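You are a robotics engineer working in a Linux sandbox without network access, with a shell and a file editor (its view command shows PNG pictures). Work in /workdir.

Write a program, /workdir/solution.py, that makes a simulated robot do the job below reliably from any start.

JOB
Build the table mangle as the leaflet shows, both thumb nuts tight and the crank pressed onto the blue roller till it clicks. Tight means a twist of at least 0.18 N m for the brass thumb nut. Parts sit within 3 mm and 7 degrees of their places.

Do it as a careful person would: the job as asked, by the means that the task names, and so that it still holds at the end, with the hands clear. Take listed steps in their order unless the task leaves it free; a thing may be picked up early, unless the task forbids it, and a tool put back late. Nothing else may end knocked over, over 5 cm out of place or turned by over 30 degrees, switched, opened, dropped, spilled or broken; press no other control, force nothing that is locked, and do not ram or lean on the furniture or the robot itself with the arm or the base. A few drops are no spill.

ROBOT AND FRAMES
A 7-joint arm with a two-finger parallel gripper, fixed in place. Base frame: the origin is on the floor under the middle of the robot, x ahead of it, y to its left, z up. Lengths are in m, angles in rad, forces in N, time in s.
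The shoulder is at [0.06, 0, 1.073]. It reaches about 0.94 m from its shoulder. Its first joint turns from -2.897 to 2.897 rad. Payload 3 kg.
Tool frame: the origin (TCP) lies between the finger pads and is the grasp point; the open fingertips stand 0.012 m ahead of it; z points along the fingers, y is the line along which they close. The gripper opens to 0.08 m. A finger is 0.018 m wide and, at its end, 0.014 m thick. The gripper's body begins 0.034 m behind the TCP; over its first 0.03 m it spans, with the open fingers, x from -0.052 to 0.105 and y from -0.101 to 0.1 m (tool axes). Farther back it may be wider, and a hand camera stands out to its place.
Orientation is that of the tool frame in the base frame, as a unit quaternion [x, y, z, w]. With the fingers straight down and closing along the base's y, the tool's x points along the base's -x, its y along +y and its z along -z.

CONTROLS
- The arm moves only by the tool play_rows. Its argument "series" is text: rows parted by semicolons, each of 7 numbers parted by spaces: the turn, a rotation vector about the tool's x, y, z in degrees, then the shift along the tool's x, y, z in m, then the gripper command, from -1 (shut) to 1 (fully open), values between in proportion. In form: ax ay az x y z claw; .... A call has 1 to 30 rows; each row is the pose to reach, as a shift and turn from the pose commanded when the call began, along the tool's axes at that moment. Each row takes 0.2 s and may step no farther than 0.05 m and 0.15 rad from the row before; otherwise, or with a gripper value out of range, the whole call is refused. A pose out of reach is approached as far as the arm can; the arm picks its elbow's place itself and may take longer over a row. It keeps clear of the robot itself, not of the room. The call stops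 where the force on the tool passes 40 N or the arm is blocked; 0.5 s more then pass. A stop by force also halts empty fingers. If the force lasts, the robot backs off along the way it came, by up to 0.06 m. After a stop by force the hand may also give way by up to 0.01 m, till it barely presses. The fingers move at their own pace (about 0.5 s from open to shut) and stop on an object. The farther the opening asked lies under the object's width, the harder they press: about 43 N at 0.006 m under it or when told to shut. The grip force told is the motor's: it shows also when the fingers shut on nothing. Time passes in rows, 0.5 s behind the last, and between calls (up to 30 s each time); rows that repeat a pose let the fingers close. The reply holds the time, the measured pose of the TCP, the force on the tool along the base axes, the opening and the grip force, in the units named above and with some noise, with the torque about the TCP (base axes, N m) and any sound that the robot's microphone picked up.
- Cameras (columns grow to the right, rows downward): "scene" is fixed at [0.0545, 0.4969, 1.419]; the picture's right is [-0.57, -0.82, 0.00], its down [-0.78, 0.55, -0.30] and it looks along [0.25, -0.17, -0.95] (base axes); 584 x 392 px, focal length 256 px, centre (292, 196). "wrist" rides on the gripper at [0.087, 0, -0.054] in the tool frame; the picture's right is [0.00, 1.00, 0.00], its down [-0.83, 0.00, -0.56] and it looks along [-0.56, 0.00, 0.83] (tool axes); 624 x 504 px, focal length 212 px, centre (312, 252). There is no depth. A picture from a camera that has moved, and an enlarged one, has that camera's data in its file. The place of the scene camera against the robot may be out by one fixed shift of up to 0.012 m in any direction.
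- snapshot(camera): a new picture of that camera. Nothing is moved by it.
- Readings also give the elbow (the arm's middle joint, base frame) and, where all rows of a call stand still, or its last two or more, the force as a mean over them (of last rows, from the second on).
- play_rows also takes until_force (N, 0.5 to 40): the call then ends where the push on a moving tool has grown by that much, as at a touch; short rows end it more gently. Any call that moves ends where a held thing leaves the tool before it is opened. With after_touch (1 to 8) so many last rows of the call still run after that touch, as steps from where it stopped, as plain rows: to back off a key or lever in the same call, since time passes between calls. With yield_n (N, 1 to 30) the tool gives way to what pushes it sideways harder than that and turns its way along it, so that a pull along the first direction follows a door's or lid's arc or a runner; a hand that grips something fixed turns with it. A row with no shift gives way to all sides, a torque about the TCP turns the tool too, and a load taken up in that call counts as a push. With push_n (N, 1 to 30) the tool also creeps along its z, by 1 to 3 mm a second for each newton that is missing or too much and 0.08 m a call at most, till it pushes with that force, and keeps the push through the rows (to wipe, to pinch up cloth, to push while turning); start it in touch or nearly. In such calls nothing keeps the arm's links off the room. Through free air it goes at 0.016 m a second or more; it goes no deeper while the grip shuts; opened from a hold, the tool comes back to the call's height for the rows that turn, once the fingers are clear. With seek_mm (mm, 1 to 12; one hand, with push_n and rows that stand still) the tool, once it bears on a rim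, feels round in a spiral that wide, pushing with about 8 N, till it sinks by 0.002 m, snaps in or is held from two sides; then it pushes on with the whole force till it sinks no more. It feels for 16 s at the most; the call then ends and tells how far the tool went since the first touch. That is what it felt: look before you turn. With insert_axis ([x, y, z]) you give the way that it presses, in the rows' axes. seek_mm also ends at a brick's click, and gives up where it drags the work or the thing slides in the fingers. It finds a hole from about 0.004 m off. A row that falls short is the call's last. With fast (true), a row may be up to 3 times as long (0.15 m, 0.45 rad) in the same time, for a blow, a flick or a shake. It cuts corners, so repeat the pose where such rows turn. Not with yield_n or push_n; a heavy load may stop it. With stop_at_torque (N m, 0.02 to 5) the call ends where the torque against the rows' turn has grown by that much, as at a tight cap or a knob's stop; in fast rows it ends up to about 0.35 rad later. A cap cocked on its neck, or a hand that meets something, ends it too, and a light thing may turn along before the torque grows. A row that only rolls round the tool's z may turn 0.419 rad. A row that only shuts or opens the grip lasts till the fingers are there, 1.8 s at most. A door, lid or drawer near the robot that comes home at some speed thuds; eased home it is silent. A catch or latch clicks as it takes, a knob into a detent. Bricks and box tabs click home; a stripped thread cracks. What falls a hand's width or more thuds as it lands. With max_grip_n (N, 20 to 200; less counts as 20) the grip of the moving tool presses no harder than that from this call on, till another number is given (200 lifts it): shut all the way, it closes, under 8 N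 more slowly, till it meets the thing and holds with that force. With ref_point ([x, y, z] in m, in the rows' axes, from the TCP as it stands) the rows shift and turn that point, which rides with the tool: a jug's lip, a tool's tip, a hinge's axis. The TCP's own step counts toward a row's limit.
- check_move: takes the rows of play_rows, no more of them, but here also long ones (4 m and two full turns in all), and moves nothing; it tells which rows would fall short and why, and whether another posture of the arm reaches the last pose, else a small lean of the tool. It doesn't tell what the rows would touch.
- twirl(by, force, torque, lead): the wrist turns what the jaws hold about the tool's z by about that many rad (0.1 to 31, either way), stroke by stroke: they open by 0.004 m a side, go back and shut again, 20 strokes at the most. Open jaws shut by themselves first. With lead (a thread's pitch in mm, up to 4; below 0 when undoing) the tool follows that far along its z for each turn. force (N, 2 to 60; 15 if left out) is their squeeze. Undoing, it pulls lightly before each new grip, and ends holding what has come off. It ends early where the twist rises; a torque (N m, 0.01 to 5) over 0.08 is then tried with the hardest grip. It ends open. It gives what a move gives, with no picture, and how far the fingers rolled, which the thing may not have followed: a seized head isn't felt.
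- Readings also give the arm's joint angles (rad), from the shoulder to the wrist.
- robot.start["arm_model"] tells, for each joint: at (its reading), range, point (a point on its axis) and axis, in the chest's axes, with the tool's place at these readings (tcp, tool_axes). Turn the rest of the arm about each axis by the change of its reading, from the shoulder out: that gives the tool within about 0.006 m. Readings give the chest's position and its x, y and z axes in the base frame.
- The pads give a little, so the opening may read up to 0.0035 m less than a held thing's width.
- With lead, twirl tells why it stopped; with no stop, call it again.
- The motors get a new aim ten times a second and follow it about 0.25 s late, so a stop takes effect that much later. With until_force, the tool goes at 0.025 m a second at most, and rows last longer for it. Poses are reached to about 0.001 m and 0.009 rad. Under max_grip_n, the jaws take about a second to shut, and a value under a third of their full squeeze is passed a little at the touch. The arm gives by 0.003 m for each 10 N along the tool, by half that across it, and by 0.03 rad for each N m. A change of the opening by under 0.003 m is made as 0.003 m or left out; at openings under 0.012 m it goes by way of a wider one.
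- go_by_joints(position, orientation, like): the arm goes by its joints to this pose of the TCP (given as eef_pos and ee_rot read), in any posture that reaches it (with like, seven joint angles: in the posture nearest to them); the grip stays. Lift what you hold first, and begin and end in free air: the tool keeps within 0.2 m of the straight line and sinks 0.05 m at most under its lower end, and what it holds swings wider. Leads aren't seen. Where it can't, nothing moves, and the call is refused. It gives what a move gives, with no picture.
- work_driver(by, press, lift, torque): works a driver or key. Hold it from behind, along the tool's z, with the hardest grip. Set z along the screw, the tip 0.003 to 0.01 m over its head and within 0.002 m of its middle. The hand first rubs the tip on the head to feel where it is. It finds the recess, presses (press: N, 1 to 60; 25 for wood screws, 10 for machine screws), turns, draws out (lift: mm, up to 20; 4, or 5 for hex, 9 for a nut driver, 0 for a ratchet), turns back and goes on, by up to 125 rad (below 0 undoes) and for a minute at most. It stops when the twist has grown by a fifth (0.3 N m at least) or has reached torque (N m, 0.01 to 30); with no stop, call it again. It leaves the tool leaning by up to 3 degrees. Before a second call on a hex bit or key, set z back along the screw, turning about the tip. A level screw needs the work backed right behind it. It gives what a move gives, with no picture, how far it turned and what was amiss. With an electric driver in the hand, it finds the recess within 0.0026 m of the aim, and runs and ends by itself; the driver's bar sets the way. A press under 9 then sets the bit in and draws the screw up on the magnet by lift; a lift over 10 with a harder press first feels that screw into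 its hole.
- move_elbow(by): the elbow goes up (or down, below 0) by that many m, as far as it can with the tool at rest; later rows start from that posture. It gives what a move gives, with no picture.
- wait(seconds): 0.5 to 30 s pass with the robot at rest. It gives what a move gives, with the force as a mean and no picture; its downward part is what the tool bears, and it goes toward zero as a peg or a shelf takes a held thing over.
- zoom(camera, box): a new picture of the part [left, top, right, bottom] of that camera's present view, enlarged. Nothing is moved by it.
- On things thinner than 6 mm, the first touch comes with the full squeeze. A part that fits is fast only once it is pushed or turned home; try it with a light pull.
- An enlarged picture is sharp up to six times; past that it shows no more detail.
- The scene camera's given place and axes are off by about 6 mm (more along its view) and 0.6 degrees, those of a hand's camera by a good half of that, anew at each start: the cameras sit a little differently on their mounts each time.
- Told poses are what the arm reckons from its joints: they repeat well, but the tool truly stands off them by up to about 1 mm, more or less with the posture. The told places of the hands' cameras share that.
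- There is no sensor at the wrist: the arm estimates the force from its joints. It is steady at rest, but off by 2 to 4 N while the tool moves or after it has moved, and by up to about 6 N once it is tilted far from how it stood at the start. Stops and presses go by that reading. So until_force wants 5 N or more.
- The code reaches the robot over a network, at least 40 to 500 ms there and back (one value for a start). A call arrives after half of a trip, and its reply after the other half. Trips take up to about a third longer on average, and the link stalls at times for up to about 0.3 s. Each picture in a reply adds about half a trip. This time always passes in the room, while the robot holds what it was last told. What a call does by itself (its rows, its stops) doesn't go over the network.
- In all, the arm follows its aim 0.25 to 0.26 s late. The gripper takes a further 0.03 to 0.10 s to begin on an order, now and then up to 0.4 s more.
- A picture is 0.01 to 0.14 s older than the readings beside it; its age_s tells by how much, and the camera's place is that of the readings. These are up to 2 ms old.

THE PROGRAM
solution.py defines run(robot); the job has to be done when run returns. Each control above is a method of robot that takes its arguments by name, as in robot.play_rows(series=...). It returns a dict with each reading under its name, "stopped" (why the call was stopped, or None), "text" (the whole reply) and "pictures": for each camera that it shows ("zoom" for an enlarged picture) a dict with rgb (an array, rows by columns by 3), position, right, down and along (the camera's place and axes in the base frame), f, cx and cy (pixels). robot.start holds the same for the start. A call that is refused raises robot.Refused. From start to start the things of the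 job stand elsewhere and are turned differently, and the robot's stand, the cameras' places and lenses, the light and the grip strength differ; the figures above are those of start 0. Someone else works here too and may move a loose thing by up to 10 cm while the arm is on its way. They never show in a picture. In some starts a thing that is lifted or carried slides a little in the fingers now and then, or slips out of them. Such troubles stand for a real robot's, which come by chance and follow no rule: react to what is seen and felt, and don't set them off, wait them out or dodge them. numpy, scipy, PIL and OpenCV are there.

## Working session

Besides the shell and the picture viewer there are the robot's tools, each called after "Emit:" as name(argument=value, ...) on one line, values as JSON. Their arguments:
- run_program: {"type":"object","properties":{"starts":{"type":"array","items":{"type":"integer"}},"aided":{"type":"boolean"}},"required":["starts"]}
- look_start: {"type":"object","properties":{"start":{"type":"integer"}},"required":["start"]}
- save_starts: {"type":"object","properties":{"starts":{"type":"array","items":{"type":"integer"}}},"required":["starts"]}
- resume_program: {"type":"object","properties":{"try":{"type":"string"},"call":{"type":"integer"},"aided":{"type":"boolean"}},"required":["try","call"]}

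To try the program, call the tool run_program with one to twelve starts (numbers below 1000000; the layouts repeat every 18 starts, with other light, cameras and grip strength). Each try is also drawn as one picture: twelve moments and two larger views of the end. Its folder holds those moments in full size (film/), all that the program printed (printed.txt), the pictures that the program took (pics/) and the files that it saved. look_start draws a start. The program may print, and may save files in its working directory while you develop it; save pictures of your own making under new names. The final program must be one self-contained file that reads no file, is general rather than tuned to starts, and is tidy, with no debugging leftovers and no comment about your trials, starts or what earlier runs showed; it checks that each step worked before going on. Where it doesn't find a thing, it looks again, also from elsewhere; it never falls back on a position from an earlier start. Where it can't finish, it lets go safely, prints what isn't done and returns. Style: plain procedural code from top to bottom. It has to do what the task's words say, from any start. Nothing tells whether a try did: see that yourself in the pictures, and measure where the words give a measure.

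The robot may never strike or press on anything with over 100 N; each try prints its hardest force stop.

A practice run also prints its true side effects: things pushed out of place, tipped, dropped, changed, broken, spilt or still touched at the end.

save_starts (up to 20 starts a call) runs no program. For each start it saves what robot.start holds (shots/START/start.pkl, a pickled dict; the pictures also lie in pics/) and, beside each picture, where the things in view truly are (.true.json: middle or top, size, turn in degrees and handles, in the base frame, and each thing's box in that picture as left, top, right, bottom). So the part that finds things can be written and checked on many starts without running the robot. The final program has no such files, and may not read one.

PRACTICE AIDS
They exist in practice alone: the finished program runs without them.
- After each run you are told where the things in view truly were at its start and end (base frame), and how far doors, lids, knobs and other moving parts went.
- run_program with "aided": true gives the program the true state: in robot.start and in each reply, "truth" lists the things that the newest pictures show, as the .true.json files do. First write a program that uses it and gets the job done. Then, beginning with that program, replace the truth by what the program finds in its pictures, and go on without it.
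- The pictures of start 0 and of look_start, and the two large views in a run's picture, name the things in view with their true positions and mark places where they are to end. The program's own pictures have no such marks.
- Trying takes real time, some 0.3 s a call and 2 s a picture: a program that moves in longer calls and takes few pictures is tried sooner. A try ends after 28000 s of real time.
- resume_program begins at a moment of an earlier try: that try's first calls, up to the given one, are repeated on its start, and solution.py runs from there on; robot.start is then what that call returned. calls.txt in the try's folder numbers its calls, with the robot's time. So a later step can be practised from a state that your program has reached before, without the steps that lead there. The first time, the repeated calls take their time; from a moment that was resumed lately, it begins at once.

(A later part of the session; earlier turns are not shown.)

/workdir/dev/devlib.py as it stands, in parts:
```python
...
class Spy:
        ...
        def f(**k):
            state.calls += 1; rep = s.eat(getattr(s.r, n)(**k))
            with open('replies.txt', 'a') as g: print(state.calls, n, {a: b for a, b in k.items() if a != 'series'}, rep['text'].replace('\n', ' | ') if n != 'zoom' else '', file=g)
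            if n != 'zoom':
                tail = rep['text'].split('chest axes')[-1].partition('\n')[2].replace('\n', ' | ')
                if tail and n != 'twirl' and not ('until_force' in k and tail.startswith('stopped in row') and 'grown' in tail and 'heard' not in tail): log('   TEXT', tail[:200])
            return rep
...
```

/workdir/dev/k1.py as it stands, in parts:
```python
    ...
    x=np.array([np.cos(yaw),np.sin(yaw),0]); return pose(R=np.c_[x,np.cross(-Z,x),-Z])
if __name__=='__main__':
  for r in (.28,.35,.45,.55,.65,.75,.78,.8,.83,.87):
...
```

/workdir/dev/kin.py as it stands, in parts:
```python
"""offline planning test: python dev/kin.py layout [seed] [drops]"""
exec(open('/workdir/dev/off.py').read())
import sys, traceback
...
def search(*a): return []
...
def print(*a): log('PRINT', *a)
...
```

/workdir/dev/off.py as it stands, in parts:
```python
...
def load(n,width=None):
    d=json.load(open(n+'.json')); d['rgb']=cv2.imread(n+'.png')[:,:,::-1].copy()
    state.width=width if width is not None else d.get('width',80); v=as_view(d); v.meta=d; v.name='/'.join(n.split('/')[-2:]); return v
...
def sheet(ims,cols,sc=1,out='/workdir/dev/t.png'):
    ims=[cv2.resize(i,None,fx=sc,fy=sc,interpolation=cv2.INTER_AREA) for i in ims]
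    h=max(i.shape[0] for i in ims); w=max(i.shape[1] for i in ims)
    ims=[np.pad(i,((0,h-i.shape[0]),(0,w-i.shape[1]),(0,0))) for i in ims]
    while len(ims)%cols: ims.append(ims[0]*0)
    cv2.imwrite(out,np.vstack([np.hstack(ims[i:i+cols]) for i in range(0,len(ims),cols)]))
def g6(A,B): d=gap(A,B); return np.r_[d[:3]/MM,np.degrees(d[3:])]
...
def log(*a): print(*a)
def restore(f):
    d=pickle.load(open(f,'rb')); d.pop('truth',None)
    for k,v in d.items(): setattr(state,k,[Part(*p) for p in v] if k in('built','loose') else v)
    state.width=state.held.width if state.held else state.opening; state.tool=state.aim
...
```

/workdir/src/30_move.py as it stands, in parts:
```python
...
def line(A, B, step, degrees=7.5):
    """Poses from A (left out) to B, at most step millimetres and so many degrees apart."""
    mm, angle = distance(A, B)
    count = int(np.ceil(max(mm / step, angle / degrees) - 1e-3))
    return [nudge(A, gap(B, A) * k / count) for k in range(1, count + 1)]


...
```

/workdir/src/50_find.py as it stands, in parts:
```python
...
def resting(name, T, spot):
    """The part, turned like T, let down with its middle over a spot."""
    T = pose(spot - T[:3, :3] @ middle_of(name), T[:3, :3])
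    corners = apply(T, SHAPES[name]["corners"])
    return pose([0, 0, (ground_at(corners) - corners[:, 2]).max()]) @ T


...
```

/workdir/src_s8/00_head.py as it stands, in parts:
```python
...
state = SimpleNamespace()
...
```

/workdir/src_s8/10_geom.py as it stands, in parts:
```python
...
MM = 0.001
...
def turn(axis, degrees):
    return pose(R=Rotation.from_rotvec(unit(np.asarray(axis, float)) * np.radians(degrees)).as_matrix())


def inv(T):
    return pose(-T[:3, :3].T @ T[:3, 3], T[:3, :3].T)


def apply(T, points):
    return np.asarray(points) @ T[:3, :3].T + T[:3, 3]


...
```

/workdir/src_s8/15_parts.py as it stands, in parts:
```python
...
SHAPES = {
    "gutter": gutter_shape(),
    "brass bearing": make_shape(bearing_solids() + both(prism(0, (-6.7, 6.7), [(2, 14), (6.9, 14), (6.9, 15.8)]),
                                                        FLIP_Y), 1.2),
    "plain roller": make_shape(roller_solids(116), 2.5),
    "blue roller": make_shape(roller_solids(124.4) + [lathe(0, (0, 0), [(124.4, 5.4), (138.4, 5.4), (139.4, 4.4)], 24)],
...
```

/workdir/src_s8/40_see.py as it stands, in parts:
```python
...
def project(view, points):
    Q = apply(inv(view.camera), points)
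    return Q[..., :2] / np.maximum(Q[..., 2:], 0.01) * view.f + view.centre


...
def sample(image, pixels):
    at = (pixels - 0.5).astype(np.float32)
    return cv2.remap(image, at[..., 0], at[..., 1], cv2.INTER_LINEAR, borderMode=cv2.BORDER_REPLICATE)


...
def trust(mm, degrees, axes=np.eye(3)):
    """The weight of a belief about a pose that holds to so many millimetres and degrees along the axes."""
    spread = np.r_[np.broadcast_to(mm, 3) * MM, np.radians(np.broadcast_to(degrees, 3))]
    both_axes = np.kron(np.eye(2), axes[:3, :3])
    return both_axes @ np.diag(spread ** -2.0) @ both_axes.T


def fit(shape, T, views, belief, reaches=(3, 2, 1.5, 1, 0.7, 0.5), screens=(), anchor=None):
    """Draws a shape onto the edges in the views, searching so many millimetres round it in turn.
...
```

```bash
cd /workdir && ls runs/035_start74/pics | head -8; head -5 runs/035_start74/calls.txt; cat > dev/o_gut.py <<'EOF'
exec(open('/workdir/dev/off.py').read())
import re
def zoom_file(run, call):
    zs=[int(l.split()[0]) for l in open(f'{run}/replies.txt') if l.split()[1]=='zoom']
    return sorted(glob.glob(f'{run}/pics/*zoom*.png'))[zs.index(call)][:-4]
if __name__=='__main__':
  ims=[]
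  for run in sys.argv[1:]:
    L=open(f'{run}/log.txt').read(); i=L.index('grip gutter'); c=int(L[:i].rsplit('[',1)[1].split(']')[0])
    hov=int(re.search(r'\[(\d+)\] hover',L[i:])[1]); inh=int(re.search(r'\[(\d+)\] in hand',L[i:])[1])
    cp=[f for f in sorted(glob.glob(f'{run}/cp*.pkl')) if int(f[-7:-4])<=c][-1]; restore(cp)
    state.width=80; vs=[load(zoom_file(run,k),80) for k in (c-2,c)]
    p=[p for p in state.loose if p.name=='gutter'][0]; state.grey=np.array([80,80,80.])
    T=fit(SHAPES['gutter'],p.T,vs,trust((6,6,.3),(.1,.1,8)),(5,4,3,2,1.5,1,.7))[0]
    for v in [vs[0],load(zoom_file(run,hov),69),load(zoom_file(run,inh),55)]:
        e=apply(inv(T),v.camera[:3,3])/MM; s=np.sign(apply(inv(T),v.tool[:3,3])[0])
        xs=np.arange(70,104,1/12); ys=np.arange(-32,32,1/6); G=np.dstack(np.meshgrid(ys,s*xs,[16.]))[...,[1,0,2]]
        im=sample(v.rgb,project(v,apply(T,G*MM)))[:,:,::-1].copy()
        for x in range(72,104,4): cv2.line(im,(0,(x-70)*12),(30,(x-70)*12),(0,255,0)); cv2.putText(im,str(x),(32,(x-70)*12+4),0,.4,(0,255,0))
        cv2.putText(im,'%s eye %d %d'%(run[-7:],s*e[0],e[2]),(100,14),0,.5,(0,255,255)); ims.append(im)
  sheet(ims,6,.75)
EOF
python dev/o_gut.py runs/035_start72 runs/035_start74 runs/035_start77 runs/035_start82 runs/035_start83 runs/035_start84
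```

```text
000_scene.json
000_scene.png
000_wrist.json
000_wrist.png
002_zoom.json
002_zoom.png
005_zoom.json
005_zoom.png
1 2.2 s play_rows
2 2.3 s zoom
3 5.3 s play_rows
4 5.5 s zoom
5 8.5 s play_rowsTraceback (most recent call last):
  File "/workdir/dev/o_gut.py", line 13, in <module>
    p=[p for p in state.loose if p.name=='gutter'][0]; state.grey=np.array([80,80,80.])
      ~~~~~~~~~~~~~~~~~~~~~~~~~~~~~~~~~~~~~~~~~~~~^^^
IndexError: list index out of range
```

View /workdir/dev/t.png

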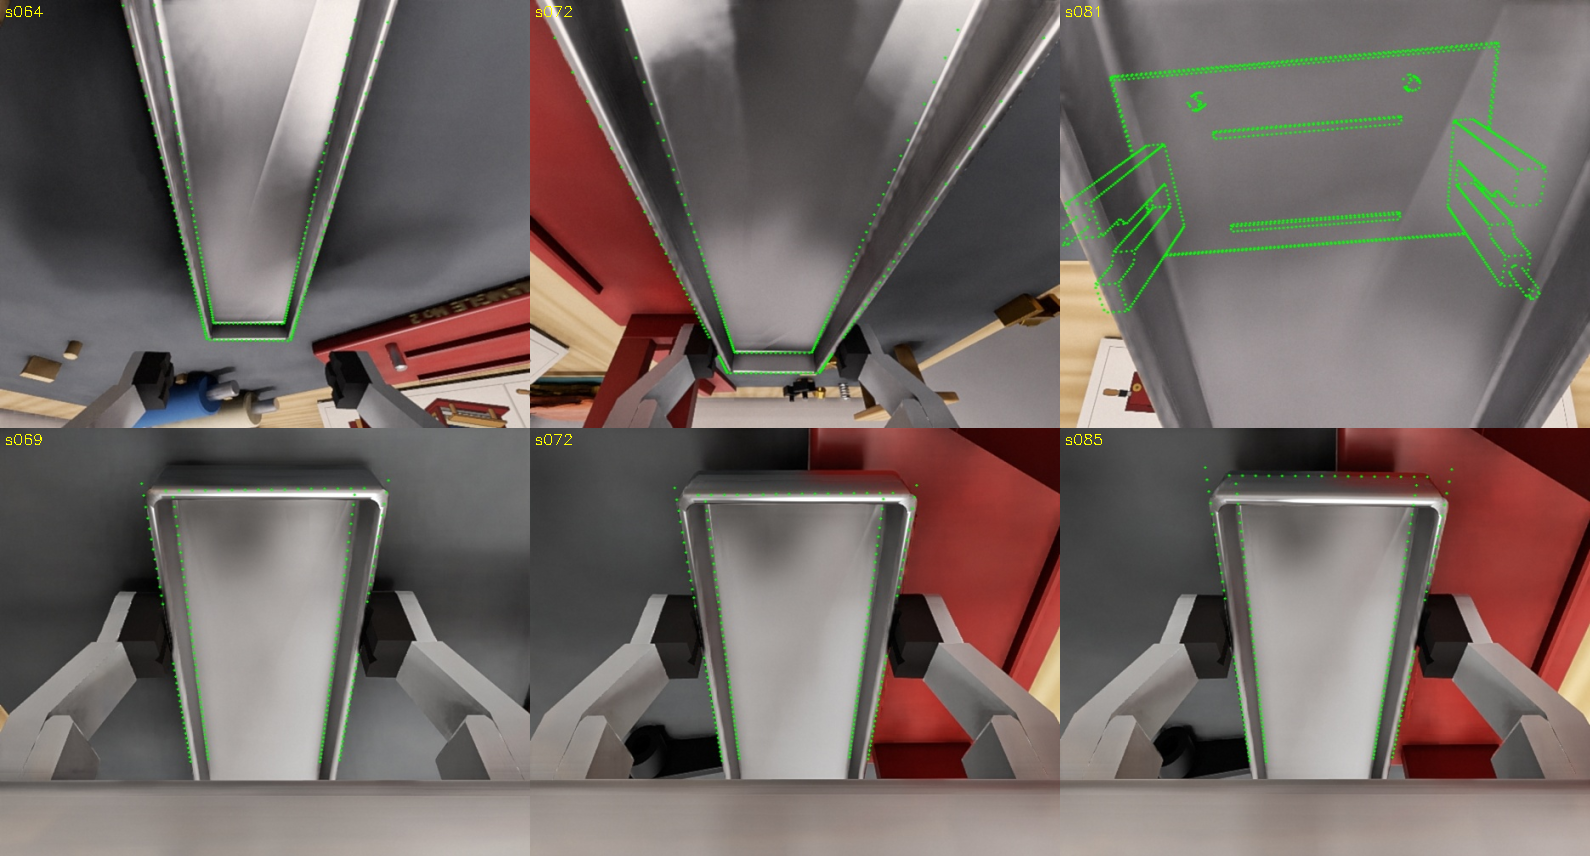

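```bash
cd /workdir && cat > dev/o_gut.py <<'EOF'
exec(open('/workdir/dev/off.py').read())
import re
def zoom_file(run, call): return f'{run}/pics/{call:03d}_zoom'
def gutter_views(run):
    L=open(f'{run}/log.txt').read(); i=L.index('grip gutter'); c=int(L[:i].rsplit('[',1)[1].split(']')[0])
    hov=int(re.search(r'\[(\d+)\] hover',L[i:])[1]); inh=int(re.search(r'\[(\d+)\] in hand',L[i:])[1])
    cp=[f for f in sorted(glob.glob(f'{run}/cp*.pkl')) if int(f[-7:-4])<=c][-1]; restore(cp)
    t=[t for t in pickle.load(open(cp,'rb'))['truth'] if t['n']=='gutter'][0]
    T0=resting('gutter',turn(Z,t['yaw']),np.array(t['centre']))
    state.width=80; vs=[load(zoom_file(run,k),80) for k in (c-2,c)]
    return T0,vs,load(zoom_file(run,hov),69),load(zoom_file(run,inh),55.4)
if __name__=='__main__':
  ims=[]
  for run in sys.argv[1:]:
    T0,vs,hov,inh=gutter_views(run)
    T=fit(SHAPES['gutter'],T0,vs,trust((6,6,.3),(.1,.1,8)),(3,2,1.5,1,.7))[0]; print(run,g6(inv(T0)@T,np.eye(4)))
    for v in [vs[0],hov,inh]:
        e=apply(inv(T),v.camera[:3,3])/MM; s=np.sign(apply(inv(T),inh.tool[:3,3])[0])
        xs=np.arange(70,104,1/12); ys=np.arange(-32,32,1/6); G=np.dstack(np.meshgrid(ys,s*xs,[16.]))[...,[1,0,2]]
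        im=sample(v.rgb,project(v,apply(T,G*MM)))[:,:,::-1].copy()
        for x in range(72,104,4): cv2.line(im,(0,(x-70)*12),(30,(x-70)*12),(0,255,0)); cv2.putText(im,str(x),(32,(x-70)*12+4),0,.4,(0,255,0))
        cv2.putText(im,'%s eye %d %d'%(run[-7:],s*e[0],e[2]),(100,14),0,.5,(0,255,255)); ims.append(im)
  sheet(ims,6,.75)
EOF
python dev/o_gut.py runs/035_start72 runs/035_start74 runs/035_start77 runs/035_start82 runs/035_start83 runs/035_start84
```

```text
Traceback (most recent call last):
  File "/workdir/dev/o_gut.py", line 15, in <module>
    T0,vs,hov,inh=gutter_views(run)
                  ~~~~~~~~~~~~^^^^^
  File "/workdir/dev/o_gut.py", line 11, in gutter_views
    return T0,vs,load(zoom_file(run,hov),69),load(zoom_file(run,inh),55.4)
                 ~~~~^^^^^^^^^^^^^^^^^^^^^^^
  File "<string>", line 8, in load
FileNotFoundError: [Errno 2] No such file or directory: 'runs/035_start72/pics/064_zoom.json'
```

```bash
cd /workdir && ls runs/035_start72/pics | grep png | tr '\n' ' '; echo; ls runs/035_start84/pics | grep png | tr '\n' ' '; grep zoom runs/035_start72/calls.txt | awk '{printf "%s ", $1}'
```

```text
000_scene.png 000_wrist.png 002_zoom.png 005_zoom.png 007_zoom.png 009_zoom.png 012_zoom.png 014_zoom.png 017_zoom.png 019_zoom.png 022_zoom.png 025_zoom.png 027_zoom.png 030_zoom.png 032_zoom.png 035_zoom.png 037_zoom.png 040_zoom.png 042_zoom.png 045_zoom.png 047_zoom.png 049_zoom.png 052_zoom.png 055_zoom.png 057_zoom.png 060_zoom.png 062_zoom.png 065_zoom.png 067_zoom.png 069_zoom.png 071_zoom.png 074_zoom.png 076_zoom.png 079_zoom.png 083_zoom.png 088_zoom.png 089_zoom.png 098_zoom.png 099_zoom.png 100_zoom.png 101_zoom.png 102_zoom.png 104_zoom.png 105_zoom.png 106_zoom.png 107_zoom.png 108_zoom.png 109_zoom.png 110_zoom.png 111_zoom.png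 112_zoom.png 
000_scene.png 000_wrist.png 002_zoom.png 005_zoom.png 007_zoom.png 009_zoom.png 012_zoom.png 014_zoom.png 017_zoom.png 019_zoom.png 022_zoom.png 026_zoom.png 028_zoom.png 031_zoom.png 033_zoom.png 036_zoom.png 038_zoom.png 041_zoom.png 043_zoom.png 045_zoom.png 048_zoom.png 050_zoom.png 052_zoom.png 055_zoom.png 057_zoom.png 060_zoom.png 062_zoom.png 065_zoom.png 067_zoom.png 069_zoom.png 071_zoom.png 074_zoom.png 076_zoom.png 079_zoom.png 083_zoom.png 087_zoom.png 088_zoom.png 094_zoom.png 102_zoom.png 104_zoom.png 107_zoom.png 109_zoom.png 111_zoom.png 116_zoom.png 121_zoom.png 122_zoom.png 132_zoom.png 134_zoom.png 136_zoom.png 138_zoom.png 141_zoom.png 145_zoom.png 149_zoom.png 151_zoom.png 160_zoom.png 163_zoom.png 165_zoom.png 167_zoom.png 171_zoom.png 175_zoom.png 180_zoom.png 181_zoom.png 194_zoom.png 196_zoom.png 198_zoom.png 200_zoom.png 202_zoom.png 204_zoom.png 206_zoom.png 211_zoom.png 215_zoom.png 216_zoom.png 228_zoom.png 230_zoom.png 232_zoom.png 234_zoom.png 236_zoom.png 238_zoom.png 241_zoom.png 243_zoom.png 245_zoom.png 249_zoom.png 254_zoom.png 255_zoom.png 264_zoom.png 266_zoom.png 268_zoom.png 270_zoom.png 273_zoom.png 275_zoom.png 277_zoom.png 282_zoom.png 290_zoom.png 292_zoom.png 294_zoom.png 298_zoom.png 303_zoom.png 304_zoom.png 313_zoom.png 315_zoom.png 317_zoom.png 319_zoom.png 322_zoom.png 326_zoom.png 330_zoom.png 331_zoom.png 370_zoom.png 373_zoom.png 375_zoom.png 377_zoom.png 379_zoom.png 381_zoom.png 385_zoom.png 390_zoom.png 391_zoom.png 399_zoom.png 401_zoom.png 403_zoom.png 405_zoom.png 407_zoom.png 409_zoom.png 413_zoom.png 418_zoom.png 419_zoom.png 425_zoom.png 433_zoom.png 435_zoom.png 437_zoom.png 439_zoom.png 441_zoom.png 446_zoom.png 450_zoom.png 451_zoom.png 481_zoom.png 483_zoom.png 485_zoom.png 487_zoom.png 491_zoom.png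 504_zoom.png 506_zoom.png 508_zoom.png 512_zoom.png 521_zoom.png 524_zoom.png 526_zoom.png 530_zoom.png 537_zoom.png 539_zoom.png 541_zoom.png 545_zoom.png 549_zoom.png 550_zoom.png 575_zoom.png 577_zoom.png 579_zoom.png 581_zoom.png 583_zoom.png 588_zoom.png 592_zoom.png 593_zoom.png 598_zoom.png 611_zoom.png 613_zoom.png 615_zoom.png 618_zoom.png 621_zoom.png 625_zoom.png 628_zoom.png 629_zoom.png 634_zoom.png 644_zoom.png 646_zoom.png 648_zoom.png 650_zoom.png 652_zoom.png 654_zoom.png 656_zoom.png 658_zoom.png 660_zoom.png 662_zoom.png 664_zoom.png 666_zoom.png 669_zoom.png 671_zoom.png 673_zoom.png 675_zoom.png 677_zoom.png 679_zoom.png 682_zoom.png 684_zoom.png 686_zoom.png 688_zoom.png 690_zoom.png 692_zoom.png 694_zoom.png 696_zoom.png 698_zoom.png 700_zoom.png 702_zoom.png 704_zoom.png 706_zoom.png 708_zoom.png 2 4 6 8 10 12 14 16 18 20 22 24 26 28 30 32 34 36 38 40 42 44 46 48 50 52 54 56 58 60 62 64 68 72 73 81 82 83 84 85 86 87 88 89 90 91 92 93 94 
```

```bash
cd /workdir && python - <<'EOF'
s=open('dev/o_gut.py').read()
s=s.replace("def zoom_file(run, call): return f'{run}/pics/{call:03d}_zoom'\n","")
open('dev/o_gut.py','w').write(s)
open('dev/off.py','a').write('''def zoom_file(run, call):
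    zs=[int(l.split()[0]) for l in open(f'{run}/replies.txt') if l.split()[1]=='zoom']
    return sorted(glob.glob(f'{run}/pics/*zoom*.png'),key=lambda f:int(os.path.basename(f).split('_')[0]))[zs.index(call)][:-4]
''')
EOF
python dev/o_gut.py runs/035_start72 runs/035_start74 runs/035_start77 runs/035_start82 runs/035_start83 runs/035_start84
```

```text
runs/035_start72 [ 0.37  0.39  0.77 -0.1   0.06  0.46]
runs/035_start74 [ 0.55  1.09  0.19 -0.08 -0.02  0.03]
runs/035_start77 [ 0.24 -1.26  0.46  0.08  0.02  0.09]
runs/035_start82 [-0.15 -0.76  0.03  0.02  0.02 -0.51]
runs/035_start83 [ 0.35  0.84  0.31 -0.08  0.02  0.06]
runs/035_start84 [-0.79 -0.11  0.5  -0.08 -0.03  0.56]
```

View /workdir/dev/t.png

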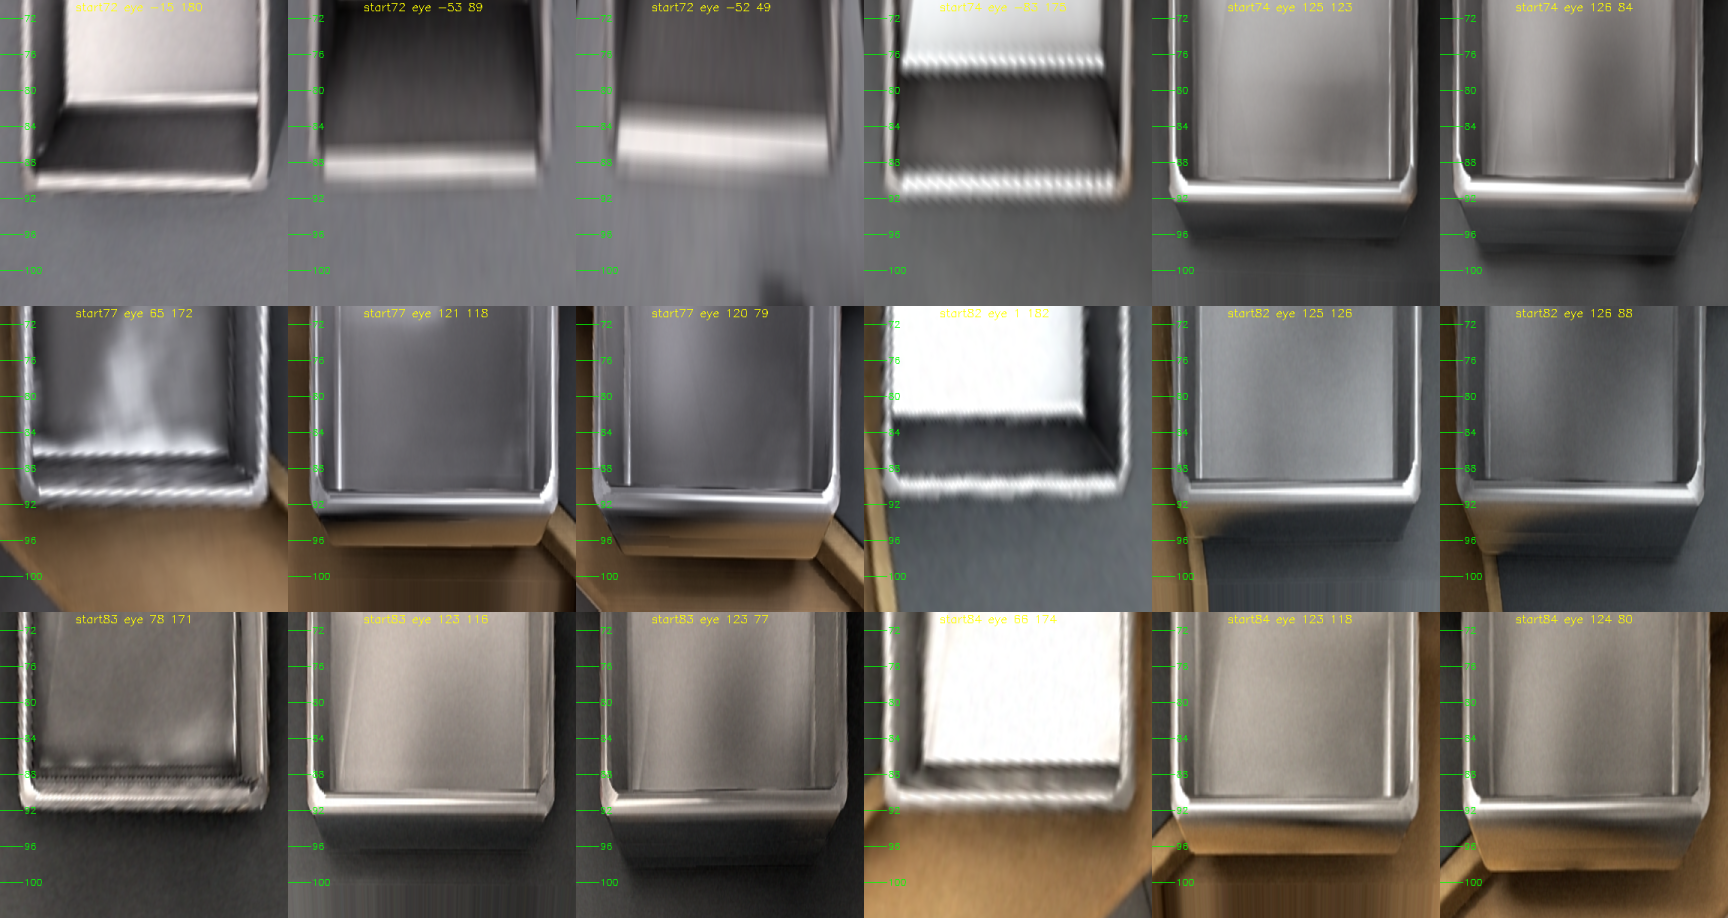

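```bash
cd /workdir && ls && wc -l src/*.py
```

```text
dev
pics
runs
shots
solution.py
src
src_s3
src_s4
src_s5
src_s6
src_s7
src_s8
start0
    26 src/00_head.py
   169 src/10_geom.py
   108 src/15_parts.py
    79 src/20_kin.py
   121 src/30_move.py
   169 src/40_see.py
    69 src/45_frame.py
   215 src/50_find.py
   204 src/55_room.py
   130 src/60_look.py
   168 src/65_survey.py
   339 src/70_grip.py
   399 src/80_build.py
  2196 total
```

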